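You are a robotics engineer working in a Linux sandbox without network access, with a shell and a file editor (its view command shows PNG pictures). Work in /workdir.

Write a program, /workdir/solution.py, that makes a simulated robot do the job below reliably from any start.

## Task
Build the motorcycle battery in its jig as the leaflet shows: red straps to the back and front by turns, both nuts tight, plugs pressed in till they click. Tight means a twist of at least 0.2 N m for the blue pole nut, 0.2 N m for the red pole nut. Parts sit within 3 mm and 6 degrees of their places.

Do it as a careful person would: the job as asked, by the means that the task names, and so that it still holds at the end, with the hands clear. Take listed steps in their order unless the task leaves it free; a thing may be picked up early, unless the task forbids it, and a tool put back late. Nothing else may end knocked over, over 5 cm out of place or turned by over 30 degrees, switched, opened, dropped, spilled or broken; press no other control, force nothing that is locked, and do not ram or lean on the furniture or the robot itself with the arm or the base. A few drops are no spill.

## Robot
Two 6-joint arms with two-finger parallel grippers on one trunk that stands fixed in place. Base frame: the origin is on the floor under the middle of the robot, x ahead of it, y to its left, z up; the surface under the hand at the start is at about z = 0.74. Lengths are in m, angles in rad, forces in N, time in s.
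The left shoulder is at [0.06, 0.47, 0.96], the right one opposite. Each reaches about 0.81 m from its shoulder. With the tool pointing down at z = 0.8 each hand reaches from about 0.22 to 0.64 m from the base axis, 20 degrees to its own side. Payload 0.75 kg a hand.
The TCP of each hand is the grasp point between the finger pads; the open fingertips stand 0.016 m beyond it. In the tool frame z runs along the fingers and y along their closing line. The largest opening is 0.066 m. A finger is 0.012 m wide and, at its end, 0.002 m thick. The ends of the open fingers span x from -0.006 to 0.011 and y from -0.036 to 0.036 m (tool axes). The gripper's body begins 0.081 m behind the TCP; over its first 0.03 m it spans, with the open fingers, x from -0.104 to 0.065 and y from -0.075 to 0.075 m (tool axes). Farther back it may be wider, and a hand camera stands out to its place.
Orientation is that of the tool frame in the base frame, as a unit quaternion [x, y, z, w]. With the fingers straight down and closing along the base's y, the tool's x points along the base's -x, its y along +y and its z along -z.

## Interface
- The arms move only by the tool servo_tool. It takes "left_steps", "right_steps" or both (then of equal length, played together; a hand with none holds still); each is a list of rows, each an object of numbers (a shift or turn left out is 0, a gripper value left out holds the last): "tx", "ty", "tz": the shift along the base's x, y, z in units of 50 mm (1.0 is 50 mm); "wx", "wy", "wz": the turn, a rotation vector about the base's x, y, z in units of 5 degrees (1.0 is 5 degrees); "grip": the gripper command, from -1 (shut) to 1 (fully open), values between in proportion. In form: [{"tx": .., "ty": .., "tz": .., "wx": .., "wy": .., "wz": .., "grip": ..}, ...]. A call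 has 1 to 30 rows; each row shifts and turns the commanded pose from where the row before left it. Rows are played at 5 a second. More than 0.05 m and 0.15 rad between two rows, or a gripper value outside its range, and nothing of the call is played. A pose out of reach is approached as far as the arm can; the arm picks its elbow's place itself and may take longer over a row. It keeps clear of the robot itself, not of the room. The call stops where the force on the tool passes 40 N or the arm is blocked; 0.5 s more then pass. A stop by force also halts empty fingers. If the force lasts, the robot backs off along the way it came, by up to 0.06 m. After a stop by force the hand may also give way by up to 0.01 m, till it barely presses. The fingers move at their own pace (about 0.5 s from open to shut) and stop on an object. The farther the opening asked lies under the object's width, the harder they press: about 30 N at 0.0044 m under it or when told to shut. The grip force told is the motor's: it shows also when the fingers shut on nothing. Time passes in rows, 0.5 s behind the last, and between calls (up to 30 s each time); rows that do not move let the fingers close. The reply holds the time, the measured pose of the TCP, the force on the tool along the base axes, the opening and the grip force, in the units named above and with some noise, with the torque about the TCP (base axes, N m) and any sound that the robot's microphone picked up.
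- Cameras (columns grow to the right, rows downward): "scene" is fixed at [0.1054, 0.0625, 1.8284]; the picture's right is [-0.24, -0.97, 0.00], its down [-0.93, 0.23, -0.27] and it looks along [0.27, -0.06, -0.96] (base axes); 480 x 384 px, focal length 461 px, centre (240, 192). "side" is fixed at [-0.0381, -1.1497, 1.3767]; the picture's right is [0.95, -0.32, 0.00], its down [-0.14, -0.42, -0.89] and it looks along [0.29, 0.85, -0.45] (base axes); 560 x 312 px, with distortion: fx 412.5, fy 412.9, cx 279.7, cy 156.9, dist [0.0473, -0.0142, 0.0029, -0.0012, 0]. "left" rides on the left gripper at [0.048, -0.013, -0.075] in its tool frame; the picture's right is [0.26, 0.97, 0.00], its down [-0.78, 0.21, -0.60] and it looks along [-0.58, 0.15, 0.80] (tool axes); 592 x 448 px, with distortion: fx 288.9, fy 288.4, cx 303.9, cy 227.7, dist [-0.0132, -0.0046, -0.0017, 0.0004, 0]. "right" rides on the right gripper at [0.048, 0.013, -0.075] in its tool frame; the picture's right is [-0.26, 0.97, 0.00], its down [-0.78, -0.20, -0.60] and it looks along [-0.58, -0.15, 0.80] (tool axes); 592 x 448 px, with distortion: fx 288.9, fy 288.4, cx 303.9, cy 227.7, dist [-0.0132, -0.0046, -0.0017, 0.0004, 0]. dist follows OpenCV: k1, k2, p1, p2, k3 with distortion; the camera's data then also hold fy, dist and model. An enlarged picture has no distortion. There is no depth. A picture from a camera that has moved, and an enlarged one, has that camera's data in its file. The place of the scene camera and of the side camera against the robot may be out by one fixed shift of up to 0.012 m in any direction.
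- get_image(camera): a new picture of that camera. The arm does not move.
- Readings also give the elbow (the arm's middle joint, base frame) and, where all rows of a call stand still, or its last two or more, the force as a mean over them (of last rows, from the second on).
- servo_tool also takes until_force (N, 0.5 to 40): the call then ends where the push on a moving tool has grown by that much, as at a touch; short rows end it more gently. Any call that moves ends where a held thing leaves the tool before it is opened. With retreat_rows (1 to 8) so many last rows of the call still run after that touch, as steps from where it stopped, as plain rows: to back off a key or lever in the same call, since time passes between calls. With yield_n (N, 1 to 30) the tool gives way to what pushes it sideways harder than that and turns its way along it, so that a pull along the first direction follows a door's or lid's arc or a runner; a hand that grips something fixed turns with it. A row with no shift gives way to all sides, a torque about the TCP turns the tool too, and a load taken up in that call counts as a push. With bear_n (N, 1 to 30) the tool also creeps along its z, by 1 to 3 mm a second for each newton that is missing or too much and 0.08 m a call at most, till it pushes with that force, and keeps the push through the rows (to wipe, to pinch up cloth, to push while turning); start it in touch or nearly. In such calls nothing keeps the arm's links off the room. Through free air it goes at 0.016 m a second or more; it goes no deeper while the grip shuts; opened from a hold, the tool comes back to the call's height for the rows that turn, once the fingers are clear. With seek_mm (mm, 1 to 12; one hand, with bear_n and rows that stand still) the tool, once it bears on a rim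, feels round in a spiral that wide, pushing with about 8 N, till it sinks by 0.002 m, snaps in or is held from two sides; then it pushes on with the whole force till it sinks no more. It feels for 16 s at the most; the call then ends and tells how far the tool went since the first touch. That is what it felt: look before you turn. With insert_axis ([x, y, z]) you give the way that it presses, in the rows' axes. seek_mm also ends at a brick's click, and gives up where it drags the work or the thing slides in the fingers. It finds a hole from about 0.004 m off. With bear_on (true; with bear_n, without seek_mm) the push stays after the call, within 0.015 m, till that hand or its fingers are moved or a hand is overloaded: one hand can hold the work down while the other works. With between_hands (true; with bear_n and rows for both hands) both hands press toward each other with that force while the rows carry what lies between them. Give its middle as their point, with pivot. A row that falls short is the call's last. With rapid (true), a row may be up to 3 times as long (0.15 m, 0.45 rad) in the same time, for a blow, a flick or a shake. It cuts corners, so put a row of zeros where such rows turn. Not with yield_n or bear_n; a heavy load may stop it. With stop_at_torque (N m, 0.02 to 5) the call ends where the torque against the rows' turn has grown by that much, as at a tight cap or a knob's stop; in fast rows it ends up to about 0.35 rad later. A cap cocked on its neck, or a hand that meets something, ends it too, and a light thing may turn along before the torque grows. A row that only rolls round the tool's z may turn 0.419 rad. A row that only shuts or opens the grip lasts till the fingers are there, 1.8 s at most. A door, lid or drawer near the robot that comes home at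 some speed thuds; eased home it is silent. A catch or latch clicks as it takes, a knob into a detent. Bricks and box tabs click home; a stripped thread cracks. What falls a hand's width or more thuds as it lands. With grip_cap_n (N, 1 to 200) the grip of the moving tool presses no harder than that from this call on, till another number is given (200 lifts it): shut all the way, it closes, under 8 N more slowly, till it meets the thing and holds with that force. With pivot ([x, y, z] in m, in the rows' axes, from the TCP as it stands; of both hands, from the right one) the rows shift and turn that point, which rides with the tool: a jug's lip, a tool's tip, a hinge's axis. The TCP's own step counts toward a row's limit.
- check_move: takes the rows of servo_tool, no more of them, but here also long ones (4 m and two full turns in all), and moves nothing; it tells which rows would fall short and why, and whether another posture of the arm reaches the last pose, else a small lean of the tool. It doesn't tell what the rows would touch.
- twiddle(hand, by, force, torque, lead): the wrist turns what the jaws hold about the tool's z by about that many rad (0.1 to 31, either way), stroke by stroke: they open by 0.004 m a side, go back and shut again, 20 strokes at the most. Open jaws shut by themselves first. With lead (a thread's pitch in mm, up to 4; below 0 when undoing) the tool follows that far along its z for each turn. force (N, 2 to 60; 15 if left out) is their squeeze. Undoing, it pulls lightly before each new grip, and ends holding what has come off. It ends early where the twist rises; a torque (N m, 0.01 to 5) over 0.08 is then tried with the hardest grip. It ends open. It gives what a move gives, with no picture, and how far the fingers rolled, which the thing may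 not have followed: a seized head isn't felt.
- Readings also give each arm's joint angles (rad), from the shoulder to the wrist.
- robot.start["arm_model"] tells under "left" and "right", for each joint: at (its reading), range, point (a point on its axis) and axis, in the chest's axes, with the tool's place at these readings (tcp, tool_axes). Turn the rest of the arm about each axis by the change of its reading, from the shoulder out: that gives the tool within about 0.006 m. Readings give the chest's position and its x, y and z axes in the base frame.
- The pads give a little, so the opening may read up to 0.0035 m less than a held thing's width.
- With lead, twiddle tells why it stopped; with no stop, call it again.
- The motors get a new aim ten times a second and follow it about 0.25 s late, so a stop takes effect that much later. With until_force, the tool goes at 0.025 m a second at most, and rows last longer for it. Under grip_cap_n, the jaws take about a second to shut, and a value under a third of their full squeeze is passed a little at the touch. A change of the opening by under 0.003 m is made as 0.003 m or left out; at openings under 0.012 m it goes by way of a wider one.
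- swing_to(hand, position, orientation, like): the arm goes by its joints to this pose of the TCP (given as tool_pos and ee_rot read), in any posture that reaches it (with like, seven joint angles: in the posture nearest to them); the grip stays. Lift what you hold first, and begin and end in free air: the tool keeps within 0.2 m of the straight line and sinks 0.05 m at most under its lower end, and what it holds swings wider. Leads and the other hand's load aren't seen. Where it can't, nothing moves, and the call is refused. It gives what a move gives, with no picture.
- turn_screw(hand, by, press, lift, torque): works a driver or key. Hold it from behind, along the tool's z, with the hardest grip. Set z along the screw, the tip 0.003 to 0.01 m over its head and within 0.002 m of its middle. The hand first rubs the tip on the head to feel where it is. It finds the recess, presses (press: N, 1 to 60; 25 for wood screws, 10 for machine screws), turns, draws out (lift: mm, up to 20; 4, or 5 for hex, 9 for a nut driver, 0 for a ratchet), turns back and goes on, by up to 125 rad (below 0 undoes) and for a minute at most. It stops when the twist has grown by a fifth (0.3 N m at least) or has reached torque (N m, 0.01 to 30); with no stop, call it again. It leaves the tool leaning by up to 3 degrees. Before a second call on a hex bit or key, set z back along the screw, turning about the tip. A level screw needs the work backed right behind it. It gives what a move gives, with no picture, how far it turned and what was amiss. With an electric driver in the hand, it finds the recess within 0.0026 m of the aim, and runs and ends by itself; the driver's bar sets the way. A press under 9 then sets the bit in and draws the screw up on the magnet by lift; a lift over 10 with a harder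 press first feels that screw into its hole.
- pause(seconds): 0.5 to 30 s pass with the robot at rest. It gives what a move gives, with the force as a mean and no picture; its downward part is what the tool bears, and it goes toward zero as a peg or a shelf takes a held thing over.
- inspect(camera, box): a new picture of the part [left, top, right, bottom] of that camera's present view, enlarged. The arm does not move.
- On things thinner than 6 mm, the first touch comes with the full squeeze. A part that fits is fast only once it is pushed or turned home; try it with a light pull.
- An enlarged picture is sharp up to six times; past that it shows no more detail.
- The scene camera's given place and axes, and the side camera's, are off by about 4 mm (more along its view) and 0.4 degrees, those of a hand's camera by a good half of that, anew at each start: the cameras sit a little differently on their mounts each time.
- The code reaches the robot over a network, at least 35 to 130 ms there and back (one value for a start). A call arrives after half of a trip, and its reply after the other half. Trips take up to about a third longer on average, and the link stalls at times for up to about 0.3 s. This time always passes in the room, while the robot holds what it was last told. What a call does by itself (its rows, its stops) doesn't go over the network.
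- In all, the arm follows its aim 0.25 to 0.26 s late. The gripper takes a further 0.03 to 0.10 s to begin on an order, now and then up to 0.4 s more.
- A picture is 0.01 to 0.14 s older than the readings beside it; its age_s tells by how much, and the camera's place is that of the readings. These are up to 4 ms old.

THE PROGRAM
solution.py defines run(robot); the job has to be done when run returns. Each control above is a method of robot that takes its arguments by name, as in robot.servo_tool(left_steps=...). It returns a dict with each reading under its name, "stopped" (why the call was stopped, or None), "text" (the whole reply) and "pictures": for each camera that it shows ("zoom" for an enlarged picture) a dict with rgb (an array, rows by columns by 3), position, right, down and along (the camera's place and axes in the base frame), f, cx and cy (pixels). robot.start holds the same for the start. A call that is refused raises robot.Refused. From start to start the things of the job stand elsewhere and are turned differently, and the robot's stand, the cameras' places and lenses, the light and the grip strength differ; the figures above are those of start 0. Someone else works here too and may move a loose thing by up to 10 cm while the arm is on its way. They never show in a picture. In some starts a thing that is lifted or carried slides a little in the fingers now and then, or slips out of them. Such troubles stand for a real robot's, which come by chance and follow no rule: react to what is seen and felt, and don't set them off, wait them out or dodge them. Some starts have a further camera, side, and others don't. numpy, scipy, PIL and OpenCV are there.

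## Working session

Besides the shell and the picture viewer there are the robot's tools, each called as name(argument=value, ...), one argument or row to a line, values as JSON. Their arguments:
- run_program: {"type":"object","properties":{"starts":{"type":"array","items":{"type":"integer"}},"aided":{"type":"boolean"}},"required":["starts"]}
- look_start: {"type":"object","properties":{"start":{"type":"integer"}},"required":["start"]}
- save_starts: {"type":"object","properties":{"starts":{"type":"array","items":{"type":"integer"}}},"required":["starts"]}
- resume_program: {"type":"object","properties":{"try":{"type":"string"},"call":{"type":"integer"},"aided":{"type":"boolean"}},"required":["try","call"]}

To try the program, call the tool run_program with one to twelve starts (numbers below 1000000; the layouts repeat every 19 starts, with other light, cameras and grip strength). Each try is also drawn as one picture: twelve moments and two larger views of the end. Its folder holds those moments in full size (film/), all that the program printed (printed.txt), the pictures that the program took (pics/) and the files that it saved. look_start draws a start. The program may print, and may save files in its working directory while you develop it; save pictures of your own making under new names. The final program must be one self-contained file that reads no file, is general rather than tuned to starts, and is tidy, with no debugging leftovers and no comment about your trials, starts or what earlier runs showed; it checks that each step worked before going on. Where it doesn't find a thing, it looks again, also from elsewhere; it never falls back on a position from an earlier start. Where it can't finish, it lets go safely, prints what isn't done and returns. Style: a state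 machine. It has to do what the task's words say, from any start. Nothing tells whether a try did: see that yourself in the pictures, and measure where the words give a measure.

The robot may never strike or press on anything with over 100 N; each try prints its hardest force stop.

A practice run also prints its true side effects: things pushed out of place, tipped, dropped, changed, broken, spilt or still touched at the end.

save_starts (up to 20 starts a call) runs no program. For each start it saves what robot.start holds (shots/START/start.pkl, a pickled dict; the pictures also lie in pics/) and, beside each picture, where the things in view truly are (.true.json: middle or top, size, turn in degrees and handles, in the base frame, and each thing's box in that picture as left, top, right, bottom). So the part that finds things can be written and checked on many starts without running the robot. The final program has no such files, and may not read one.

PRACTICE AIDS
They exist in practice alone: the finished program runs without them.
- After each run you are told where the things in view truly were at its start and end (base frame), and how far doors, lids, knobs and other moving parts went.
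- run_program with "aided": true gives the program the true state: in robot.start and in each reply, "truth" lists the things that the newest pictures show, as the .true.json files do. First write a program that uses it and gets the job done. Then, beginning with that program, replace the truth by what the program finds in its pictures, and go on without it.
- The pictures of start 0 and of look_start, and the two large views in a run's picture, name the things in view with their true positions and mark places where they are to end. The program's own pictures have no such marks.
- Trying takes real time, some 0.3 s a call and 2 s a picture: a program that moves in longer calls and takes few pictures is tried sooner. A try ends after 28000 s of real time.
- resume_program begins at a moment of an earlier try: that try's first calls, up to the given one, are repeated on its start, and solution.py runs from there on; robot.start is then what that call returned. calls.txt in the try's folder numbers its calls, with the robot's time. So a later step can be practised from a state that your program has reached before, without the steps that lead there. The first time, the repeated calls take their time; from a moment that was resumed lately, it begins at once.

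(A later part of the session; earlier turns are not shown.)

```bash
cd /workdir; cat src/s7_skills.py; cat dev/w.py
```

```text
# ---------------------------------------------------------------- handling parts

def allow(level, height, tilt=1.0, turn=1.0):
    return np.array([level * MM, level * MM, height * MM, tilt * DEG, tilt * DEG, turn * DEG])


class Hand(Arm):
    """An arm with what it holds."""

    def __init__(self, robot, name):
        super().__init__(robot, name)
        self.part, self.hold = None, None       # hold: the part's pose in the tool's axes
        self.parked = False

    def foot(self):
        return FINGERTIP if self.part is None else self.hold[:3, 3]

    def held_pose(self):
        return self.tool() @ self.hold

    def offset(self, tool):
        """Where the fingertips, or the foot of what they hold, are against where they would be at a pose."""
        return apply(self.tool(), self.foot()) - apply(tool, self.foot())

    # Moving

    def upright_path(self, tool, start, end, step=0.025):
        heights = np.linspace(start, end, int(abs(end - start) / step) + 2)[1:]
        return [self.joints_for(hover(self, tool, h, self.foot())) for h in heights]

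    def lift(self, height, step=0.008):
        self.play(self.upright_path(self.tool(), 0, height, step))

    def rise(self):
        height = TRAVEL - apply(self.tool(), self.foot())[2]
        if height > 0.005:
            self.lift(height, 0.025)

    def travel(self, tool):
        self.parked = False
        self.rise()
        self.sweep(tool, self.foot())

    def approach(self, tool, height):
        """Goes over the top of everything to a height above a pose."""
        top = max(height, TRAVEL - apply(tool, self.foot())[2])
        self.travel(hover(self, tool, top, self.foot()))
        if top > height and np.linalg.norm(self.offset(raised(tool, top))) < 0.03:
            path = self.upright_path(tool, top, height)
            self.play(path + path[-1:] * 2)
        if np.linalg.norm(self.offset(raised(tool, height))) > 0.02:
            raise Blocked

    def park(self, aside=0.42):
        if self.parked != aside:
            self.travel(frame((0.25, -aside * self.side, 1.03), hand_axes(0, 0)))
            self.parked = aside

    def lower(self, tool, end, force, step=2.5 * MM, enough=-np.inf):
        """Goes down toward a height above a pose till it is low enough or held back; gives the height it got to.

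        The joints' friction can stop a move too, so a stop only counts if the next try gets no farther.
        """
        height = self.offset(tool)[2]
        for attempt in range(5):
            arrived = self.play(self.upright_path(tool, height, end, step), touching=True, until_force=force + attempt)
            before, height = height, self.offset(tool)[2]
            if arrived or height < enough or attempt and before - height < 0.4 * MM:
                break
        return height

    # Looking

    def view_of(self, table, shape, pose, spare, but=()):
        view = look(self, around(shape, pose, spare))
        view.blockers += table.blockers([self.part, *but])
        if self.part:
            view.blockers.append((self.part.kind.shape, self.held_pose(), 0.5 * MM))
        return view

    def register(self, table, shape, pose):
        """The shift and turn by which the case, or its cover, shows off its pose from here."""
        view = self.view_of(table, shape, pose, 0, [shape])
        fit = view.search(shape, [pose], seen_from(self, pose) + spread(2 * MM, 0.4 * DEG), 6 * MM)
        return fit.pose @ inverse(pose) if fit.score > 0.35 else np.eye(4)

    def post_shift(self, table, top):
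        """How far a post, which has some play, stands off the pose of its top."""
        view = self.view_of(table, POST, top, 6 * MM, [part for part in table.parts if part.fitted])
        fit = view.search(POST, [top], spread(np.array([1.2, 1.2, 0.3]) * MM, 0.1 * DEG), 2 * MM)
        return (fit.pose - top)[:3, 3] * (fit.score > 0.4)

    def inspect_hold(self):
        """Measures how the part sits in the fingers, in which it may have slid and turned."""
        kind, pose, tool = self.part.kind, self.held_pose(), self.tool()
        if self.opening < kind.width - 7 * MM:
            raise Lost
        covariance = carried(inverse(self.hold) @ frame(FINGERTIP),
                             spread(np.array([2, 0.5, 2]) * MM, np.array([1, 6, 1.5]) * DEG))
        best = None
        for pitch, reach in ((6, 4 * MM), (60, 10 * MM)):
            poses = [tool @ turned_about(FINGERTIP, rot_y(a * DEG)) @ self.hold
                     for a in sorted(range(-pitch, pitch + 1, 6), key=abs)]
            view = look(self, np.concatenate([around(kind.shape, guess, reach) for guess in poses]))
            fit = view.search(kind.shape, poses, covariance, reach)
            best = fit if best is None or fit.score > best.score + 0.1 else best
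            if best.score > 0.45:
                break
        if best.score > 0.35:
            self.hold = inverse(tool) @ best.pose

    # Taking and leaving

    def reach_down(self, tool):
        """Brings the open fingers around a part; tells whether they got there."""
        for height in (0.02, 0.012):
            self.go(raised(tool, height), 0.008)
            self.align(raised(tool, height), allow(1.8, 4, 2, 2), FINGERTIP, 2)
        for _ in range(2):
            if self.lower(tool, 0, 6, 3 * MM, 1.5 * MM) < 1.5 * MM:
                break
        if np.linalg.norm(self.offset(tool)[:2]) > 2 * MM:
            self.align(raised(tool, self.offset(tool)[2]), allow(2, 2, 2, 2), FINGERTIP, 2)
        return np.linalg.norm(self.offset(tool)[:2]) < 5 * MM and self.offset(tool)[2] < 4.5 * MM

    def close_on(self, part, grasp):
        """Shuts the fingers, which centre the part, and tells whether they have it."""
        kind = part.kind
        self.grip(0, grip_cap_n=kind.squeeze)
        if not kind.width - 7 * MM < self.opening < kind.width + 3 * MM:
            return False
        slip = untwist(frame(-FINGERTIP) @ inverse(self.tool()) @ part.pose @ grasp @ frame(FINGERTIP))
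        self.part, part.supplied = part, False
        self.hold = frame(FINGERTIP) @ twist(slip * (1, 0, 1, 0, 1, 0)) @ frame(-FINGERTIP) @ inverse(grasp)
        return True

    def release(self):
        part, self.part = self.part, None
        part.pose = self.held_pose()
        self.grip(part.kind.width + 6 * MM)
        self.lift(0.035)

    # Fitting

    def tap(self, target, step, inside):
        """Lowers the part over a target till it is held back or inside; gives where its foot got to."""
        tool = target @ inverse(self.hold)
        above = raised(tool, step.entry + 5 * MM)
        self.go(above, 5 * MM)
        self.align(above, allow(0.6 * step.catch / MM, 2.5, 1.2, 6 if step.kind.round else 0.8), self.foot(), 4)
        self.lower(tool, step.entry - step.depth - 8 * MM, 5, 1.5 * MM, inside)
        return self.offset(tool)

    def enter(self, target, step):
        """Taps where the way in most likely is, till the part goes in. Each miss rules a place out.

        A nut only sinks a little, which is told against a tap on the rim of its post.
        """
        places = np.array(list(itertools.product(np.arange(-6, 6.1, 0.5), repeat=2))) * MM
        ray = unit((target - self.camera())[:2, 3])
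        belief = np.exp(-((places @ ray / (1.7 * MM)) ** 2 + (places @ (ray[1], -ray[0]) / MM) ** 2) / 2)

        def takes(place):
            return np.exp(-(np.linalg.norm(places - place, axis=-1) / step.catch) ** 4)

        inside = step.entry - step.depth
        if step.kind in NUTS:
            rim = self.tap(moved(target, 4 * MM * unit(self.tool()[:3, 1] * (1, 1, 0))), step, inside)[2]
            inside = np.clip(rim - step.entry, -1.5 * MM, 1.5 * MM) + step.entry - 1.5 * MM
        for attempt in range(6):
            if attempt or step.kind in NUTS:
                self.lift(5 * MM, 3 * MM)
                self.inspect_hold()
            aim = places[np.argmax(takes(places[:, None]) @ belief)]
            reached = self.tap(moved(target, (*aim, 0)), step, inside)
            if reached[2] < inside:
                return True
            belief *= 1 - 0.9 * takes(aim + reached[:2])
        return False

    def push_home(self, target):
        """Lowers a part that has gone in till it sits; gives its height over the target."""
        tool = target @ inverse(self.hold)
        for _ in range(2):
            tool = moved(tool, self.offset(tool) * (0.5, 0.5, 0))
            height = self.lower(tool, -5 * MM, 6, 4 * MM if self.offset(tool)[2] > 0.03 else 1.5 * MM, 2 * MM)
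            if height < 2.5 * MM:
                break
        return height

    def push_till_click(self, tool):
        for force in (13, 20, 27):
            if not self.clicked:
                self.play(self.upright_path(tool, self.offset(tool)[2], -(4 + 0.7 * force) * MM, 1.5 * MM),
                          touching=True, until_force=force)
        self.play([self.q])

    def press(self, point):
        """Presses down on a point with the shut fingertips till there is a click."""
        R = self.tool()[:3, :3]
        corner = FINGERTIP - (5 * MM * np.sign(R[2, 0]) if abs(R[2, 0]) > 0.15 else 0, 0, 0)
        tool = frame(point - R @ corner, R)
        self.grip(0, grip_cap_n=15)
        self.go(raised(tool, 0.008), 0.008)
        self.align(raised(tool, 0.008), allow(1.5, 3, 3, 5), FINGERTIP, 3)
        self.push_till_click(tool)
        self.lift(0.03)

    def screw_on(self, nut, lean, first, last, height):
        """Turns a nut that stands so high over its seat, stroke by stroke; tells whether it got tight."""
        seat = raised(nut.pose, -height)

        def grasp(turn, rise):
            return raised(seat, rise) @ nut.kind.grasp(turn, 0, lean)

        def arc(start, end, rise, sink=0.0):
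            count = int(abs(end - start) / 0.135) + 1
            return [self.joints_for(grasp(start + (end - start) * k / count, rise - sink * k / count))
                    for k in range(1, count + 1)]

        def turn_now(near):
            return near + difference(self.tool(), grasp(near, 0))[5]

        turn, turned = first, 0.0
        while turned < 2 * np.pi * (height / PITCH + 4):
            rise = max(height - turned / (2 * np.pi) * PITCH, 0)
            self.play(arc(turn, first, rise))
            self.align(grasp(first, rise), allow(1.2, 2, 2, 5), nut.kind.pad, 2)
            self.grip(0, grip_cap_n=30)
            if self.opening < nut.kind.width - 4 * MM:
                return False
            before = self.q[5]
            free = self.play(arc(first, last, rise, (first - last) / (2 * np.pi) * PITCH), True, stop_at_torque=0.2)
            turn = last if free else turn_now(first - min(abs(self.q[5] - before), first - last))
            turned += first - turn
            while not free and turn > last:
                self.servo([{'wz': -0.6}, {}, {}], pivot=(seat - self.tool())[:3, 3].tolist())
                turn -= 0.6 * 5 * DEG
                if self.torque @ self.tool()[:3, 2] / self.tool()[2, 2] > TIGHT:
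                    self.grip(nut.kind.width + 9 * MM)
                    return True
            self.grip(nut.kind.width + 9 * MM)
        return False

# ---- dev only
import resource, pickle, time, sys, re, glob, traceback
np.set_printoptions(precision=4, suppress=True, linewidth=200)
REC=[]; NPIC=[0]; LOG=[None]; JOB=[None]
def note(*a):
    if LOG[0]: LOG[0].f.write('# '+' '.join(map(str,a))+'\n'); LOG[0].f.flush()
def mmdeg(d): return np.r_[np.round(d[:3]*1000,1),np.round(d[3:]/DEG,1)]
def draw(view,shape,pose):
    im=np.uint8(view.image*255); rows=shape.rows[view.showing(shape,pose)]
    for p in view.pixels(apply(pose,rows[:,:3])): cv2.circle(im,tuple(np.int32(np.round(p*16))),14,(255,0,255),-1,cv2.LINE_AA,4)
    return im
def short(t):
    for a,b in(('the force on the tool changed by as much as was asked','force'),("; the commanded pose now lies on the row's line, as far along as the tool got",''),(r' \((left|right) hand\)',''),('; the commanded pose is now the measured one','')): t=re.sub(a,b,t)
    return t[:400]
class Logged:
    def __init__(s,robot): s.r=robot; s.start=robot.start; s.Refused=robot.Refused; s.f=open('log.txt','w'); s.n=0; s.last=None; LOG[0]=s
    def __getattr__(s,name):
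        def call(**k):
            s.n+=1
            rep=getattr(s.r,name)(**k)
            if 'truth' in rep and rep.get('pictures'): s.last=rep['truth']
            h='left' if 'left_steps' in k or k.get('hand')=='left' else 'right'
            kk=' '.join('%s=%s'%(a[:7],b) for a,b in k.items() if not a.endswith('_steps') and a!='pivot')
            if h+'_steps' in k:
                rows=k[h+'_steps']; tot=[sum(r.get(a,0) for r in rows)*m for a,m in zip(('tx','ty','tz','wx','wy','wz'),(50,50,50,5,5,5))]
                kk+=' g%.2f'%rows[0]['grip'] if 'grip' in rows[0] else ' %dx%s'%(len(rows),np.round(tot,1).tolist())
                extra=short(' '.join(l for l in rep['text'].split('\n') if not l.startswith(('left_','right_','time_s','chest')) and 'joints allow' not in l))
                s.f.write('%d %.0f %s %s | %s F%s T%s o%.1f | %s | q%s\n'%(s.n,rep['time_s'],h[0],kk,np.round(np.array(rep[h+'_tool_pos'])*1000,1).tolist(),rep[h+'_contact_force'],rep[h+'_torque'][2],rep[h+'_opening']*1000,extra,rep[h+'_joint angles']))
                if 'thud' in extra or 'crack' in extra or 'out of reach' in extra or 'blocked' in extra or '40' in extra: print('  !',s.n,extra[:150])
            s.f.flush()
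            return rep
        return call
NAMES={MINUS:'minus end group',PLAIN:'small plate group',PLUS:'plus end group',COVER:'small battery cover',SEAL:'post seal',BUSH:'terminal bush',BLUE_NUT:'blue pole nut',RED_NUT:'red pole nut',PLUG:'filler plug'}
def true_of(kind,pose):
    T=[t for t in LOG[0].last or [] if t['name']==NAMES[kind]]; m=apply(pose,kind.middle)
    if not T: return ''
    t=min(T,key=lambda t:np.linalg.norm(t['centre']-m)); return 'true %s tilt %s off %s'%(t['centre'],t['tilt'],np.round((m-t['centre'])*1000))
_search=View.search
def _logged_search(view,shape,poses,covariance,*a,**k):
    fit=_search(view,shape,poses,covariance,*a,**k)
    f=sys._getframe(1); who=f.f_code.co_name
    while who in('<genexpr>','refind'): f=f.f_back; who=f.f_code.co_name
    if who=='explanations' or who in('sight_case','find_fingers') and fit.score>0.5: 
        if who!='explanations': note(who,'%.2f'%fit.score,mmdeg(difference(fit.pose,poses[0])))
        return fit
    kind=([q for q in KINDS if shape in(q.shape,q.supplied)]+[None])[0]
    NPIC[0]+=1; t='%03d %s %s %.2f %d'%(NPIC[0],who,kind.name if kind else '',fit.score,max(fit.evidence,-99))
    note(t,mmdeg(difference(fit.pose,poses[0])),true_of(kind,fit.pose) if kind else '')
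    im=draw(view,shape,fit.pose); cv2.putText(im,t,(4,18),0,0.7,(0,0,0),4); cv2.putText(im,t,(4,18),0,0.7,(255,255,0),2)
    cv2.imwrite('f%03d.jpg'%NPIC[0],im[...,::-1],[1,80])
    if not hasattr(view,'jpg'): view.jpg=cv2.imencode('.jpg',np.uint8(view.image*255+.5),[1,97,cv2.IMWRITE_JPEG_SAMPLING_FACTOR,cv2.IMWRITE_JPEG_SAMPLING_FACTOR_444])[1]
    hand=JOB[0].move.arm if JOB[0] and JOB[0].move and JOB[0].move.arm else None
    REC.append(dict(tag=t,jpg=view.jpg,focal=view.focal,centre=view.centre,camera=view.camera,tool=hand and hand.tool(),opening=hand and hand.opening,expected=poses[0],covariance=covariance,pose=fit.pose))
    return fit
View.search=_logged_search
def _wrap(cls,name,show):
    old=getattr(cls,name)
    def new(self,*a,**k):
        r=old(self,*a,**k); note(name,show(self,r,*a)); return r
    setattr(cls,name,new)
_wrap(Hand,'tap',lambda s,r,t,st,i:'%s aim %s entry %.1f'%(np.round(r*1000,1),np.round((t-JOB[0].target)[:2,3]*1000,1),st.entry*1000))
_wrap(Hand,'push_home',lambda s,r,*a:'%.1f %s'%(r*1000,s.clicked))
_wrap(Hand,'push_till_click',lambda s,r,t:'%.1f %s'%(s.offset(t)[2]*1000,s.clicked))
_wrap(Hand,'reach_down',lambda s,r,t:'%s %s'%(r,np.round(s.offset(t)*1000,1)))
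_wrap(Hand,'screw_on',lambda s,r,n,l,a,b,h:'%s lean %d %.1f..%.1f h %.1f'%(r,l/DEG,a,b,h*1000))
class Saver(pickle.Pickler):
    def persistent_id(s,o): return 'robot' if isinstance(o,Logged) else o.name if isinstance(o,Kind) else None
    def reducer_override(s,o):
        if isinstance(o,type) and o.__module__ not in sys.modules or isinstance(o,type) and globals().get(o.__name__) is o and o.__name__ in('Job','Hand','SceneCamera','Table','Part','Step','Move','State'): return eval,('0#'+o.__name__,)
        return NotImplemented
class Loader(pickle.Unpickler):
    def persistent_load(s,i): return LOG[0] if i=='robot' else [k for k in KINDS if k.name==i][0]
    def find_class(s,m,n): return (lambda t:globals()[t[2:]]) if n=='eval' else super().find_class(m,n)
def checkpoint(job,state):
    r=LOG[0]; start=dict(r.start,pictures={h:dict(p,rgb=np.broadcast_to(np.uint8(0),p['rgb'].shape).shape) for h,p in r.start['pictures'].items()})
    with open('ck%04d.pkl'%r.n,'wb') as f: Saver(f).dump((r.n,start,job,state.name))
def restore(path):
    n,start,job,name=Loader(open(path,'rb')).load()
    for p in start['pictures'].values(): p['rgb']=np.zeros(p['rgb'],np.uint8)
    if LOG[0]: LOG[0].n=n; LOG[0].start=start
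    return job,State[name],start
RESUME=None; STOP=None
def run(robot):
    robot=Logged(robot); t0=time.time(); counts=Counter()
    job,state=restore(RESUME)[:2] if RESUME else (Job(robot),State.FIND_FIXTURES); JOB[0]=job
    try:
        while state is not State.END:
            if state in(State.CHOOSE,State.SURVEY,State.TIGHTEN,State.FIT,State.CALIBRATE): checkpoint(job,state)
            if STOP and STOP(job,state): break
            note('==',robot.n,state.name,job.steps[0].name if job.steps else '','%.0fs cpu %.0f %dMB'%(time.time()-t0,time.process_time(),resource.getrusage(0).ru_maxrss/1024)); was=state; counts[state.name]+=1
            try: state=getattr(job,state.name.lower())()
            except (Lost,Blocked) as e: note('raised',repr(e)); state=State.LOST if isinstance(e,Lost) else State.BLOCKED
            if was is State.CHOOSE and state is State.PICK: m=job.move; note('move',m.arm.name,'lean %d cost %.1f'%(m.lean/DEG,m.cost),m.last,m.part.pose[:3,3],m.target[:3,3])
            if was is State.CALIBRATE:
                for a in job.hands: note(a.name,len(a.sightings),'rms',np.round(np.std([difference(c,a.camera(q)) for q,c,_ in a.sightings],0)*1000,2),np.round(a.lens[:3,3]*1000,1))
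            if was is State.SURVEY: note('missing',{k.name:n for k,n in job.missing().items()})
    finally:
        pickle.dump(dict(rec=REC),open('data.pkl','wb')); print(dict(counts),'%.0f s'%(time.time()-t0))
_setback=Job.setback
def _logged_setback(s,what,state): note('SETBACK',what); print(LOG[0].n,end=' '); return _setback(s,what,state)
Job.setback=_logged_setback
```

```bash
cd /workdir; cat src/s8_job.py; cat dev/x30.py dev/lib.py dev/show.sh dev/dry.py dev/ed.py
```

```text
# ---------------------------------------------------------------- the job

class State(enum.Enum):
    FIND_FIXTURES = enum.auto()
    CALIBRATE = enum.auto()
    SURVEY = enum.auto()
    CHOOSE = enum.auto()
    PICK = enum.auto()
    SET_DOWN = enum.auto()
    FIT = enum.auto()
    CHECK = enum.auto()
    TIGHTEN = enum.auto()
    LOST = enum.auto()
    BLOCKED = enum.auto()
    FINISH = enum.auto()
    END = enum.auto()


class Job:
    """Each state is the method of its name, which gives the next state."""

    SETBACKS = 8            # allowed for any one step

    def __init__(self, robot):
        self.hands = [Hand(robot, 'left'), Hand(robot, 'right')]
        self.scene = SceneCamera(robot)
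        self.random = np.random.default_rng(0)
        self.steps = leaflet_steps(1)       # those still to do
        self.table = None
        self.last_seen = None               # where to begin looking for what is missing
        self.move = None
        self.target = None                  # the present step's seat, as the working hand sees it
        self.felt_home = False
        self.setbacks = 0

    def setback(self, what, state):
        print(f'{self.steps[0].name}: {what}')
        self.setbacks += 1
        return state

    def missing(self):
        return (Counter(step.kind for step in self.steps)
                - Counter(part.kind for part in self.table.parts if not part.fitted))

    def forget(self, part):
        self.last_seen = part.pose[:3, 3]
        self.table.parts.remove(part)

    def make_way_for(self, hand):
        for other in self.hands:
            if other is not hand:
                other.park()

    def goal(self, part):
        step = self.steps[0]
        return Stance(self.table, part, self.table.case @ step.seat, step.entry + 5 * MM, 6 * MM)

    def seen_seat(self, hand):
        """The shift and turn by which the battery shows off its known place from where a hand is."""
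        if self.steps[0].kind in GROUPS + (COVER,):
            return hand.register(self.table, CASE, self.table.case)
        return hand.register(self.table, COVER.shape, self.table.case @ COVER_SEAT)

    def step_done(self):
        self.move.part.pose, self.move.part.fitted = self.table.case @ self.steps.pop(0).seat, True
        self.setbacks = 0
        return State.CHOOSE

    # States

    def find_fixtures(self):
        case = leaflet = Fit(None, 0.0, -np.inf, None)
        for sides in ((0.42, 0.42), (0.14, 0.42), (0.42, 0.14), (0.6, 0.6), (0.14, 0.14)):
            for hand, aside in zip(self.hands, sides):
                hand.park(aside)
            case = max(case, find_case(self.scene), key=lambda fit: fit.score)
            if case.score > 0.35:
                leaflet = max(leaflet, find_leaflet(self.scene, case.pose), key=lambda fit: fit.evidence)
            if case.score > 0.55 and leaflet.evidence > 25:
                break
        if case.score < 0.35 or leaflet.evidence < 10:
            print('The case or the leaflet was not found.')
            return State.FINISH
        self.table, self.last_seen = Table(case.pose, leaflet.pose), case.pose[:3, 3] - (0.03, 0, 0)
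        self.steps = leaflet_steps(-1 if case.pose[1, 3] > 0 else 1)
        return State.CALIBRATE

    def calibrate(self):
        for hand in self.hands:
            self.make_way_for(hand)
            lenses = []
            for tool in itertools.islice(calibration_poses(hand, self.table.case, self.random), 16):
                hand.travel(tool)
                sight_case(hand, self.table.case)
                if sum(score > 0.6 for score, _ in lenses) < 3:
                    lenses.append(find_fingers(hand))
                if len(hand.sightings) == 9:
                    break
            if len(hand.sightings) < 5:
                print(f'The {hand.name} hand does not find the case.')
                return State.FINISH
            best = [lens for _, lens in sorted(lenses, key=lambda pair: -pair[0])[:3]]
            hand.lens = best[0] @ twist(np.median([untwist(inverse(best[0]) @ lens) for lens in best], axis=0))
        return State.SURVEY

    def survey(self):
        poses = survey_poses(self.hands, self.table, self.last_seen, self.random)
        for count, (hand, tool) in enumerate(itertools.islice(poses, 14)):
            self.make_way_for(hand)
            hand.travel(tool)
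            if hand.opening < MAX_OPENING - 3 * MM:
                hand.grip(MAX_OPENING)
            scan(hand, self.table, self.missing, 0.01 * count)
            if self.missing() and count % 7 == 6:
                scan(self.scene, self.table, self.missing, 0.01 * count)
            if not self.missing():
                break
        return State.CHOOSE

    def choose(self):
        if not self.steps or self.setbacks > self.SETBACKS:
            return State.FINISH
        parts = [part for part in self.table.parts if part.kind is self.steps[0].kind and not part.fitted]
        if parts and parts[0].on_thread:
            return State.TIGHTEN
        if not parts:
            self.setbacks += 2
            return self.setback('no such part is in sight', State.SURVEY)
        self.move = plan(self.table, self.hands, parts, self.goal(parts[0]))
        if self.move.arm is None:
            for part in parts:
                self.forget(part)
            self.setbacks += 2
            return self.setback('no way to move the part', State.SURVEY)
        return State.PICK

    def pick(self):
        hand, part, grasp = self.move.arm, self.move.part, self.move.grasp
        self.make_way_for(hand)
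        hand.rise()
        hand.grip(part.kind.width + 12 * MM)
        hand.approach(part.pose @ grasp, 0.04)
        view = hand.view_of(self.table, part.shape, part.pose, 0.012, [part])
        fit = refind(view, part, 0.012)
        if fit.score < 0.75 * part.kind.sure:
            self.forget(part)
            return self.setback('the part is not where it was', State.SURVEY)
        part.pose = fit.pose
        if part.kind in GROUPS and (kind := sort_of_group(view, part)) is not part.kind:
            part.kind = kind
            return self.setback('this is another sort of group', State.CHOOSE)
        if Stance(self.table, part, part.pose).effort(hand, part.pose @ grasp, 0.15) == np.inf:
            return self.setback('the part needs another hold', State.CHOOSE)
        if not (hand.reach_down(part.pose @ grasp) and hand.close_on(part, grasp)):
            hand.grip(part.kind.width + 12 * MM)
            hand.lift(0.04)
            part.failures.append((hand, self.move.lean))
            return self.setback('the fingers missed the part', State.CHOOSE)
        hand.lift(0.035)
        return State.FIT if self.move.last else State.SET_DOWN

    def set_down(self):
        """Stands the held part on the table: at the planned spot, or else wherever that is easiest."""
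        hand, part = self.move.arm, self.move.part
        spot = None if self.move.last else Stance(self.table, part, self.move.target)
        if spot:
            hand.approach(spot.pose @ inverse(hand.hold), 0.04)
        hand.inspect_hold()
        if spot is None or spot.effort(hand, spot.pose @ inverse(hand.hold), 0.2) == np.inf:
            spot = min((spot for rest in part.kind.rests for spot in self.table.free_spots(part, rest, 18)),
                       key=lambda spot: spot.effort(hand, spot.pose @ inverse(hand.hold), 0.2) + 5 * tilt_of(spot.pose))
            hand.approach(spot.pose @ inverse(hand.hold), 0.04)
        tool = spot.pose @ inverse(hand.hold)
        hand.go(raised(tool, 0.01), 0.006)
        hand.align(raised(tool, 0.01), allow(3, 3, 1, 5), hand.foot(), 3)
        hand.lower(tool, -8 * MM, 4, 1.5 * MM, 0.5 * MM)
        hand.release()
        part.pose = moved(spot.pose, (part.pose - spot.pose)[:3, 3] * (1, 1, 0))
        return State.CHOOSE

    def fit(self):
        step, hand, part = self.steps[0], self.move.arm, self.move.part
        self.target, self.felt_home, hand.clicked = self.move.target, False, False
        for attempt in range(3):
            height = step.entry + 0.028
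            if attempt == 0:
                hand.approach(self.move.target @ inverse(hand.hold), height)
            else:
                hand.lift(0.025)
            hand.inspect_hold()
            if self.goal(part).effort(hand, self.move.target @ inverse(hand.hold), 0.25) == np.inf:
                return self.setback('the part has slid too far in the fingers', State.SET_DOWN)
            shown = self.seen_seat(hand)
            self.target = shown @ self.move.target
            if step.kind in NUTS + (SEAL, BUSH):
                self.target = moved(self.target, hand.post_shift(self.table, raised(self.target, step.entry)))
            if hand.enter(self.target, step):
                break
        else:
            hand.lift(0.025)
            part.failures.append((hand, self.move.lean))
            return self.setback('the part does not go in', State.SET_DOWN)
        if step.kind is PLUG:
            hand.push_till_click(self.target @ inverse(hand.hold))
            self.felt_home = hand.clicked
        elif step.kind not in NUTS:
            self.felt_home = hand.push_home(self.target) < 3.5 * MM
        hand.release()
        if step.kind is PLUG and not hand.clicked:
            hand.press(apply(part.pose, 24 * MM * UP))
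            hand.grip(0.04)
        return State.CHECK

    def check(self):
        """Looks whether the part sits at its seat, or a nut on the start of its thread."""
        step, hand, part = self.steps[0], self.move.arm, self.move.part
        view = hand.view_of(self.table, part.shape, part.pose, 0.012, [part] + [
            other for other in self.table.parts if other.kind in GROUPS and step.kind not in GROUPS])
        released = max((part.pose - self.target)[2, 3], 0)
        poses = [raised(self.target, h) for h in np.arange(0, released + 4 * MM, 4 * MM)]
        fit = view.search(part.shape, poses, resting(part.kind, self.target, 1.2, 3, 2, 1.5), 3 * MM)
        height = (fit.pose - self.target)[2, 3]
        if fit.score < 0.3 and not self.felt_home:
            self.forget(part)
            return self.setback('the part is not at its seat', State.SURVEY)
        part.pose = raised(self.table.case @ step.seat, height)
        if step.kind in NUTS:
            part.on_thread = True
            return State.TIGHTEN
        if hand.clicked if step.kind is PLUG else self.felt_home or height < 2.5 * MM:
            return self.step_done()
        return self.setback('the part is not home', State.CHOOSE)

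    def tighten(self):
        step, nut = self.steps[0], self.move.part
        stroke = best_stroke(self.table, self.hands, nut)
        if stroke is None:
            print('No hand can turn the nut.')
            return State.FINISH
        hand, lean, first, last = stroke
        self.make_way_for(hand)
        hand.rise()
        hand.grip(nut.kind.width + 9 * MM)
        hand.approach(nut.pose @ nut.kind.grasp(first, 0, lean), 0.035)
        seat = self.seen_seat(hand) @ self.table.case @ step.seat

        def find_nut():
            view = hand.view_of(self.table, nut.shape, raised(seat, 5 * MM), 0.01, self.table.parts)
            return view.search(nut.shape, [raised(seat, h * MM) for h in (8, 4, 0)],
                               resting(nut.kind, seat, 1.2, 2, 1.5, 1), 3 * MM)

        fit = find_nut()
        if fit.score < 0.3:
            self.forget(nut)
            return self.setback('the nut is not on its post', State.SURVEY)
        height = (fit.pose - seat)[2, 3]
        nut.pose = frame(fit.pose[:3, 3], nut.pose[:3, :3])
        tight = hand.reach_down(nut.pose @ nut.kind.grasp(first, 0, lean)) and hand.screw_on(nut, lean, first, last, height)
        hand.grip(nut.kind.width + 9 * MM)
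        hand.lift(0.035)
        seat = self.seen_seat(hand) @ self.table.case @ step.seat
        height = (find_nut().pose - seat)[2, 3]
        nut.pose = raised(self.table.case @ step.seat, height)
        if tight and height < 3.5 * MM:
            return self.step_done()
        nut.on_thread = height < 6 * MM or self.setbacks % 2 == 0
        return self.setback('the nut is not tight', State.CHOOSE)

    def lost(self):
        """The fingers may have caught the part elsewhere, so they open before the hand moves."""
        hand, part = self.move.arm, self.move.part
        if hand.part is None:
            hand.grip(part.kind.width + 9 * MM)
            return self.setback('the fingers slipped off', State.CHOOSE)
        hand.release()
        if self.move.last and np.linalg.norm((part.pose - self.move.target)[:2, 3]) < 0.02:
            return self.setback('the part slipped from the fingers over its seat', State.CHECK)
        self.forget(part)
        return self.setback('the part slipped from the fingers', State.SURVEY)

    def blocked(self):
        hand, part = self.move.arm, self.move.part
        part.failures.append((hand, self.move.lean))
        self.move = self.move._replace(last=True)
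        if hand.part and self.setbacks > self.SETBACKS + 2:
            hand.lower(hand.tool(), TABLE - hand.held_pose()[2, 3], 5)
            hand.release()
        return self.setback('the hand did not get there', State.SET_DOWN if hand.part else State.CHOOSE)

    def finish(self):
        for hand in sorted(self.hands, key=lambda hand: bool(hand.parked)):
            hand.park()
        print('Not done: ' + ', '.join(step.name for step in self.steps) if self.steps else 'The battery is built.')
        return State.END


def run(robot):
    job, state = Job(robot), State.FIND_FIXTURES
    while state is not State.END:
        try:
            state = getattr(job, state.name.lower())()
        except Lost:
            state = State.LOST
        except Blocked:
            state = State.BLOCKED

def run(robot):
    robot=Logged(robot); job=Job(robot); JOB[0]=job; t0=time.time()
    job.find_fixtures(); job.calibrate(); T=job.table
    INV={v:k for k,v in NAMES.items()}
    mg=[t for t in robot.start['truth'] if t['name']=='minus end group'][0]
    off=(T.case[:3,3]-(np.array(mg['centre'])+(0.02,-0.262,0)))*(1,1,0)
    def truth():
        for h in job.hands: h.park()
        robot.get_image(camera='scene'); T.parts.clear()
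        for t in robot.last:
            k=INV.get(t['name'])
            if k is None or t['tilt']>3 or t['centre'][2]<0.7: continue
            R=rot_z((t['yaw']+90)*DEG); P=frame(np.array(t['centre'])+off,R)@frame(-k.middle)
            T.add(Part(k,P,k.holder is not None and P[2,3]>TABLE+0.003))
    truth(); out=[]
    for cycle in range(30):
        kind=(PLAIN,COVER,SEAL)[cycle%3]
        ms=[best_move(job.hands,Stance(T,p,p.pose),Stance(T,p,p.pose)) for p in T.parts if p.kind is kind]
        m=min(ms+[NO_MOVE],key=lambda m:m.cost)
        if m.arm is None: out.append('-'); continue
        job.move=m._replace(last=True); h=m.arm; part=m.part; sup=part.supplied
        note('==',robot.n,kind.name,'%dMB'%(resource.getrusage(0).ru_maxrss/1024)); phase='pick'
        try:
            if job.pick() is not State.FIT: truth(); out.append('m'); continue
            home=part.pose; h0=h.hold; phase='up'
            h.lift(0.02 if kind is PLAIN else 0.02,0.025); phase='carry'
            A=h.tool()
            if kind is PLAIN:
                for _ in range(2): h.go(raised(A,-0.03)); h.go(A)
            else:
                d=unit((h.shoulder-A[:3,3])*(1,1,0))*0.05
                for _ in range(2): h.go(moved(A,d)); h.go(A)
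            phase='look'; h.inspect_hold(); d=mmdeg(untwist(frame(-FINGERTIP)@h.hold@inverse(h0)@frame(FINGERTIP)))
            phase='down'; tool=home@inverse(h.hold); h.go(raised(tool,0.01),0.01); h.lower(tool,-8*MM,4,1.5*MM,0.5*MM); h.release(); part.pose=home; part.supplied=sup
            out.append(kind.name[0]+(str(d[[0,2,4]].tolist()) if np.abs(d[[0,2]]).max()>2.5 or abs(d[4])>4 else ''))
        except (Lost,Blocked) as e:
            out.append('%s:%s@%s/%d'%(kind.name[0],type(e).__name__,phase,robot.n))
            if h.part: h.release()
            truth()
    print(' '.join(out),'%dMB %ds'%(resource.getrusage(0).ru_maxrss/1024,time.time()-t0))
"""dev: loads the sources into this namespace"""
import glob,pickle,json,sys,time,os
for _f in sorted(glob.glob('/workdir/src/s[0-9]*.py')): exec(compile(open(_f).read(),_f,'exec'))
np.set_printoptions(precision=4,suppress=True,linewidth=200)
class Fake:
    def __init__(s,start): s.start=start
def start_of(n): return pickle.load(open(f'/workdir/shots/{n}/start.pkl','rb'))
def draw(view,shape,pose,im=None,colour=(255,0,255),k=1):
    if im is None:
        im=np.uint8(view.image*255)
        if k!=1: im=cv2.resize(im,None,fx=k,fy=k,interpolation=cv2.INTER_CUBIC)
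    rows=shape.rows[view.showing(shape,pose)]
    for p in view.pixels(apply(pose,rows[:,:3])): cv2.circle(im,tuple(np.int32(np.round(((p+.5)*k-.5)*16))),16,colour,-1,cv2.LINE_AA,4)
    return im
def sheet(tiles,n,path):
    H=max(t.shape[0] for t in tiles); W=max(t.shape[1] for t in tiles)
    tiles=[np.pad(t,((0,H-t.shape[0]),(0,W-t.shape[1]),(0,0))) for t in tiles]
    while len(tiles)%n: tiles.append(tiles[0]*0)
    cv2.imwrite(path,np.vstack([np.hstack(tiles[i:i+n]) for i in range(0,len(tiles),n)])[...,::-1])
def refine(build,p,free,items,reaches=(6,4,3,2,2),sig=0.003,quiet=False):
    "items: [view,pose,expected,covariance]; poses are updated in place"
    p=dict(p); p0=dict(p)
    for reach in reaches:
        sh=build(p); Hs=np.eye(len(free))/sig**2; gs=Hs@np.array([p0[k]-p[k] for k in free]); keep=[]; tot=[]
        alts=[build({**p,k:p[k]+1e-5}) for k in free]
        for it in items:
            v,T,T0,C=it[:4]; ok=v.showing(sh,T); E=sh.rows[ok]
            if len(E)<10: keep.append(None); continue
            u,n=v.normals(E,T); d,w=v.match(u,n,E[:,9].astype(int),reach); J=v.jacobian(E,T,n)
            Jp=np.array([((a.rows[ok,:3]-E[:,:3])*J[:,:3]).sum(1)/1e-5 for a in alts]).T
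            ww=0.3*w/(1+(d/(reach*0.6))**2)**2; P=np.linalg.inv(C)
            A=np.linalg.inv(J.T@(J*ww[:,None])+P); B=J.T@(Jp*ww[:,None]); a=J.T@(ww*d)-P@untwist(inverse(T0)@T)
            Hs+=Jp.T@(Jp*ww[:,None])-B.T@A@B; gs+=Jp.T@(ww*d)-B.T@A@a; keep.append((A,B,a)); tot.append(np.mean(w*np.exp(-d**2)))
        x=np.linalg.solve(Hs,gs)
        for k,dx in zip(free,x): p[k]+=dx
        for it,kk in zip(items,keep):
            if kk: it[1]=it[1]@twist(kk[0]@(kk[2]-kk[1]@x))
    if not quiet: print('score %.2f'%np.mean(tot),' '.join('%s=%.2f(%.2f)'%(k,p[k]*1000,s*1000) for k,s in zip(free,np.sqrt(np.diag(np.linalg.inv(Hs))))))
    return p
LAY={0:(.39,0),1:(.39,.1),2:(.39,.05),3:(.44,0),4:(.44,.15),5:(.39,0),6:(.39,.05),7:(.39,.1),8:(.54,.1),9:(.44,.05),10:(.39,.1),11:(.44,0),12:(.44,0),13:(.44,0),14:(.49,.1),15:(.39,-.1),16:(.49,0),17:(.44,.1),18:(.44,.05)}
def true_case(n): X,Y=LAY[n%19]; return frame((X+.02,.04+Y,TABLE))
def V(r):
    v=View.__new__(View); rgb=r['rgb'] if 'rgb' in r else cv2.imdecode(r['jpg'],1); v.image=rgb.astype(np.float32)/255; v.focal=r['focal']; v.centre=r['centre']; v.camera=r['camera']; v.size=np.array(rgb.shape[1::-1]); v.blockers=[]; v.known_slopes={}; return v
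show () 
{ 
    awk -v a=$2 -v b=$3 '$1+0>=a && $1+0<=b && $1!="#"' runs/$1/log.txt | sed 's/| q\[.*//; s/, /,/g' | cut -c1-200
}
notes () 
{ 
    grep '^#' runs/$1/log.txt | grep -v ' scan \|sight_case\|find_fingers' | awk -v a=$2 -v b=$3 '$2=="=="{on=($3>=a && $3<=b)} on' | sed 's/  */ /g; s/^# //' | cut -c1-150
}
exec(open('/workdir/dev/w.py').read().replace('# ---- dev only','exec(open("/workdir/dev/lib.py").read())'))
class R: pass
job,state,start=restore('/workdir/runs/027_start8/ck0136.pkl')
print(state,[(p.kind.name,p.pose[:2,3].round(3)) for p in job.table.parts])
T=Table(job.table.case,job.table.leaflet)
for p in job.table.parts:
    p.on_thread=False; T.add(p)
job.table=T; job.steps=leaflet_steps(-1)
while job.steps:
    t=time.time(); step=job.steps[0]
    parts=[p for p in T.parts if p.kind is step.kind and not p.fitted]
    m=plan(T,job.hands,parts,job.goal(parts[0]))
    if m.arm is None: print(step.name,'NONE'); m=m._replace(part=parts[0],last=True)
    else: print(step.name,m.arm.name,'lean %d cost %.1f'%(m.lean/DEG,m.cost),m.last,m.target[:2,3],'%.0fs'%(time.time()-t))
    m.part.supplied=False
    if m.last:
        job.move=m; job.step_done()
        if step.kind in NUTS: s=best_stroke(T,job.hands,m.part); print('   stroke',s and (s[0].name,s[1]/DEG,s[2]-s[3]))
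    else: m.part.pose=m.target
def sub(f,a,b,n=1):
    p='/workdir/src/'+[x for x in __import__('os').listdir('/workdir/src') if x.startswith(f)][0]; t=open(p).read()
    assert t.count(a)>=1,(f,a)
    assert n==0 or t.count(a)==n,(f,a,t.count(a))
    open(p,'w').write(t.replace(a,b))
def between(f,a,b,new):
    p='/workdir/src/'+[x for x in __import__('os').listdir('/workdir/src') if x.startswith(f)][0]; t=open(p).read()
    assert t.count(a)==1,(f,a,t.count(a)); i=t.index(a); j=t.index(b,i+len(a)) if b else len(t)
    open(p,'w').write(t[:i]+new+t[j:])
```

```bash
cd /workdir; ls runs | tail -30; ls runs/028_start9 | grep -v '^f[0-9]\|^ck' ; . dev/show.sh; notes 028_start9 0 1000 | grep '^==\|^move' | cut -c1-110 | head -150
```

```text
016_start16
016_start2
017_start1
017_start2
017_start5
018_start1
019_start1
020_start1
021_start1
022_start1
023_start1
024_start1
025_start1
026_start1
027_start0
027_start1
027_start8
028_start1
028_start14
028_start16
028_start3
028_start4
028_start7
028_start8
028_start9
029_start16
029_start19
029_start2
029_start20
029_start8
calls.txt
data.pkl
film
film.png
log.txt
pics
printed.txt
solution.py
== 0 FIND_FIXTURES minus end group in cell 1 0s
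== 5 CALIBRATE minus end group in cell 1 9s
== 56 SURVEY minus end group in cell 1 90s
== 94 CHOOSE minus end group in cell 1 1108s
move left lean 0 cost 0.2 True [0.4406 0.3596 0.7458] [0.4612 0.1568 0.7507]
== 94 PICK minus end group in cell 1 1109s
== 103 FIT minus end group in cell 1 1118s
== 113 CHECK minus end group in cell 1 1135s
== 114 CHOOSE plate group in cell 3 1136s
move left lean 10 cost 0.5 True [0.4396 0.2871 0.7451] [0.461 0.1108 0.7507]
== 114 PICK plate group in cell 3 1137s
== 125 FIT plate group in cell 3 1151s
== 135 CHECK plate group in cell 3 1167s
== 136 CHOOSE plate group in cell 5 1168s
move left lean 20 cost 1.2 True [0.4398 0.3233 0.746 ] [0.4609 0.0648 0.7506]
== 136 PICK plate group in cell 5 1169s
== 148 FIT plate group in cell 5 1179s
== 159 CHECK plate group in cell 5 1196s
== 160 CHOOSE plate group in cell 2 1197s
move left lean 5 cost 0.4 True [0.4414 0.3954 0.7461] [0.4611 0.1338 0.7507]
== 160 PICK plate group in cell 2 1198s
== 170 FIT plate group in cell 2 1208s
== 180 CHECK plate group in cell 2 1226s
== 181 CHOOSE plate group in cell 4 1227s
move left lean 14 cost 0.8 True [0.4411 0.469 0.7458] [0.461 0.0878 0.7506]
== 181 PICK plate group in cell 4 1228s
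== 193 FIT plate group in cell 4 1241s
== 205 CHECK plate group in cell 4 1265s
== 206 CHOOSE plus end group in cell 6 1266s
move left lean 25 cost 1.6 True [0.4407 0.4333 0.7456] [0.4608 0.0418 0.7505]
== 206 PICK plus end group in cell 6 1267s
== 216 FIT plus end group in cell 6 1278s
== 228 CHECK plus end group in cell 6 1297s
== 229 CHOOSE cover 1298s
move right lean 14 cost 5.9 False [ 0.5144 -0.0974 0.7399] [0.332 0.012 0.74 ]
== 229 PICK cover 1338s
== 240 SET_DOWN cover 1362s
== 248 CHOOSE cover 1376s
move left lean 10 cost 1.2 True [0.3312 0.0135 0.74 ] [0.461 0.0991 0.8411]
== 248 PICK cover 1377s
== 259 FIT cover 1395s
== 276 CHECK cover 1436s
== 277 CHOOSE seal on the minus post 1437s
move left lean 25 cost 1.6 True [ 0.3471 -0.1045 0.7395] [0.4421 0.1567 0.8652]
== 277 PICK seal on the minus post 1440s
== 287 FIT seal on the minus post 1455s
== 308 CHECK seal on the minus post 1500s
== 309 CHOOSE seal on the plus post 1501s
move right lean 29 cost 1.9 True [ 0.5913 -0.2403 0.7398] [0.4417 0.0417 0.865 ]
== 309 PICK seal on the plus post 1502s
== 320 FIT seal on the plus post 1517s
== 333 CHECK seal on the plus post 1551s
== 334 CHOOSE bush on the minus post 1552s
move right lean 5 cost 4.6 False [ 0.5141 -0.2235 0.7397] [0.332 0.036 0.74 ]
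== 334 PICK bush on the minus post 1563s
== 344 SET_DOWN bush on the minus post 1578s
== 357 CHOOSE bush on the minus post 1596s
move left lean 0 cost 0.5 True [0.3295 0.0349 0.74 ] [0.4421 0.1566 0.8732]
== 357 PICK bush on the minus post 1599s
== 371 FIT bush on the minus post 1619s
== 384 CHECK bush on the minus post 1642s
== 385 CHOOSE bush on the plus post 1643s
move right lean 25 cost 1.8 True [ 0.4135 -0.3592 0.7396] [0.4417 0.0417 0.873 ]
== 385 PICK bush on the plus post 1643s
== 396 FIT bush on the plus post 1657s
== 455 CHECK bush on the plus post 1751s
== 456 CHOOSE blue nut on the minus post 1752s
move left lean 35 cost 2.3 True [ 0.31 -0.1609 0.7403] [0.4421 0.1566 0.8822]
== 456 PICK blue nut on the minus post 1754s
== 467 FIT blue nut on the minus post 1768s
== 484 CHECK blue nut on the minus post 1795s
== 485 TIGHTEN blue nut on the minus post 1796s
== 555 CHOOSE red nut on the plus post 1983s
move right lean 25 cost 1.2 True [ 0.417 -0.1448 0.7399] [0.4417 0.0416 0.882 ]
== 555 PICK red nut on the plus post 1985s
== 565 FIT red nut on the plus post 1997s
== 588 CHECK red nut on the plus post 2026s
== 589 TIGHTEN red nut on the plus post 2027s
== 693 CHOOSE plug in cell 6 2273s
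move right lean 35 cost 2.6 True [ 0.414 -0.2584 0.7467] [0.4817 0.0415 0.8661]
== 693 PICK plug in cell 6 2277s
== 704 FIT plug in cell 6 2291s
== 715 CHECK plug in cell 6 2318s
== 716 CHOOSE plug in cell 5 2319s
move right lean 35 cost 4.4 True [ 0.3779 -0.2585 0.7467] [0.4818 0.0645 0.8661]
== 716 PICK plug in cell 5 2323s
== 726 FIT plug in cell 5 2340s
== 740 CHECK plug in cell 5 2368s
== 741 CHOOSE plug in cell 4 2369s
move right lean 40 cost 5.0 True [ 0.3417 -0.2584 0.7467] [0.4819 0.0875 0.8661]
== 741 PICK plug in cell 4 2372s
== 752 FIT plug in cell 4 2390s
== 767 CHECK plug in cell 4 2426s
== 768 CHOOSE plug in cell 3 2427s
move right lean 45 cost 6.0 True [ 0.4138 -0.2925 0.7467] [0.482 0.1105 0.8662]
== 768 PICK plug in cell 3 2429s
== 778 FIT plug in cell 3 2443s
== 793 CHECK plug in cell 3 2481s
== 794 CHOOSE plug in cell 2 2482s
move right lean 0 cost 7.4 False [ 0.3778 -0.2927 0.7467] [ 0.332 -0.036 0.74 ]
== 794 PICK plug in cell 2 2489s
== 806 SET_DOWN plug in cell 2 2504s
== 814 CHOOSE plug in cell 2 2518s
move left lean 10 cost 0.4 True [ 0.3336 -0.0382 0.74 ] [0.4821 0.1335 0.8662]
== 814 PICK plug in cell 2 2520s
== 827 FIT plug in cell 2 2536s
== 850 CHECK plug in cell 2 2593s
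== 851 CHOOSE plug in cell 1 2594s
move right lean 5 cost 7.4 False [ 0.3415 -0.2927 0.7467] [0.332 0.036 0.74 ]
== 851 PICK plug in cell 1 2600s
== 862 SET_DOWN plug in cell 1 2617s
== 870 CHOOSE plug in cell 1 2632s
move left lean 0 cost 0.2 True [0.3305 0.0349 0.74 ] [0.4821 0.1565 0.8662]
== 870 PICK plug in cell 1 2634s
== 882 FIT plug in cell 1 2653s
== 897 CHECK plug in cell 1 2686s
== 898 CHOOSE 2687s
== 898 FINISH 2687s
```

View /workdir/start0/pics/000_scene.png

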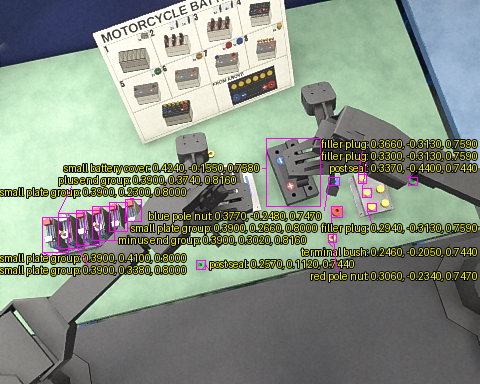

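```bash
cd /workdir; for r in runs/*/log.txt; do n=$(grep -c 'left the tool' $r); g=$(grep -c 'grip_ca=.* g-1.00' $r); [ $g -gt 3 ] && echo $r slips $n grips $g; done; for r in 029_start2 029_start8 029_start16 029_start20; do echo == $r; grep -v '^#' runs/$r/log.txt | sed 's/| q\[.*//; s/, /,/g' | awk '/grip_ca=.* g-1.00/{t0=$2;k=0} {k++} /left the tool/{print "dt",$2-t0,"call",k-1,$0}' | cut -c1-260; done
```

```text
runs/027_start0/log.txt slips 0 grips 45
runs/027_start1/log.txt slips 0 grips 7
runs/028_start14/log.txt slips 0 grips 12
runs/028_start16/log.txt slips 1 grips 7
runs/028_start9/log.txt slips 0 grips 49
runs/029_start16/log.txt slips 3 grips 29
runs/029_start19/log.txt slips 0 grips 30
runs/029_start2/log.txt slips 4 grips 30
runs/029_start20/log.txt slips 1 grips 30
runs/029_start8/log.txt slips 2 grips 29
== 029_start2
dt 7 call 6 188 356 l  3x[21.5,-45.4,-5.8,0.9,0.2,-0.3] | [263.8,71.3,810.5] F[-0.9,1.9,0.0] T0.02 o0.0 | stopped in row 3: the held thing left the tool 
dt 7 call 6 208 389 l  2x[1.0,0.0,38.4,0.1,-1.1,0.1] | [383.6,464.2,901.6] F[0.6,-0.3,-1.5] T-0.03 o0.0 | stopped in row 2: the held thing left the tool 
dt 2 call 1 337 606 l  5x[1.2,0.1,42.4,-0.2,-1.3,0.2] | [388.5,392.9,886.1] F[0.4,0.2,-1.6] T0.02 o0.0 | stopped in row 5: the held thing left the tool 
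dt 2 call 1 532 929 l  5x[4.3,-1.5,45.6,-0.6,-1.5,0.2] | [390.2,322.8,889.7] F[0.6,-0.3,-1.1] T-0.01 o39.5 | stopped in row 5: the held thing left the tool 
== 029_start8
dt 8 call 7 255 410 l  6x[2.8,3.5,-44.6,-0.2,-0.2,0.5] | [456.4,129.6,772.3] F[-1.0,0.4,1.1] T-0.02 o3.4 | stopped in row 6: the held thing left the tool 
dt 4 call 3 297 468 r  3x[-43.7,-25.1,-2.8,0.2,0.2,0.0] | [600.8,-161.6,829.6] F[-0.1,0.4,0.3] T0.0 o0.0 | stopped in row 3: the held thing left the tool 
== 029_start16
dt 1 call 1 67 148 l  5x[4.1,-0.9,46.1,-0.3,-1.8,-0.3] | [489.1,413.5,882.6] F[0.1,0.1,-1.6] T0.0 o0.0 | stopped in row 5: the held thing left the tool 
dt 2 call 1 581 896 l  5x[-0.5,-0.4,43.5,-0.4,-0.8,-0.3] | [487.4,342.9,883.7] F[0.7,-0.2,-1.0] T0.0 o0.0 | stopped in row 5: the held thing left the tool 
dt 4 call 3 598 919 r  3x[-48.8,-16.9,-6.4,0.0,0.4,0.6] | [620.4,-254.2,836.2] F[3.1,1.3,0.6] T-0.02 o0.0 | stopped in row 1: the held thing left the tool 
== 029_start20
dt 2 call 1 560 859 r  5x[3.2,2.4,46.2,0.7,-0.8,-0.3] | [467.7,-211.6,791.3] F[-0.8,-0.2,-1.2] T0.02 o9.5 | stopped in row 5: the held thing left the tool 
```

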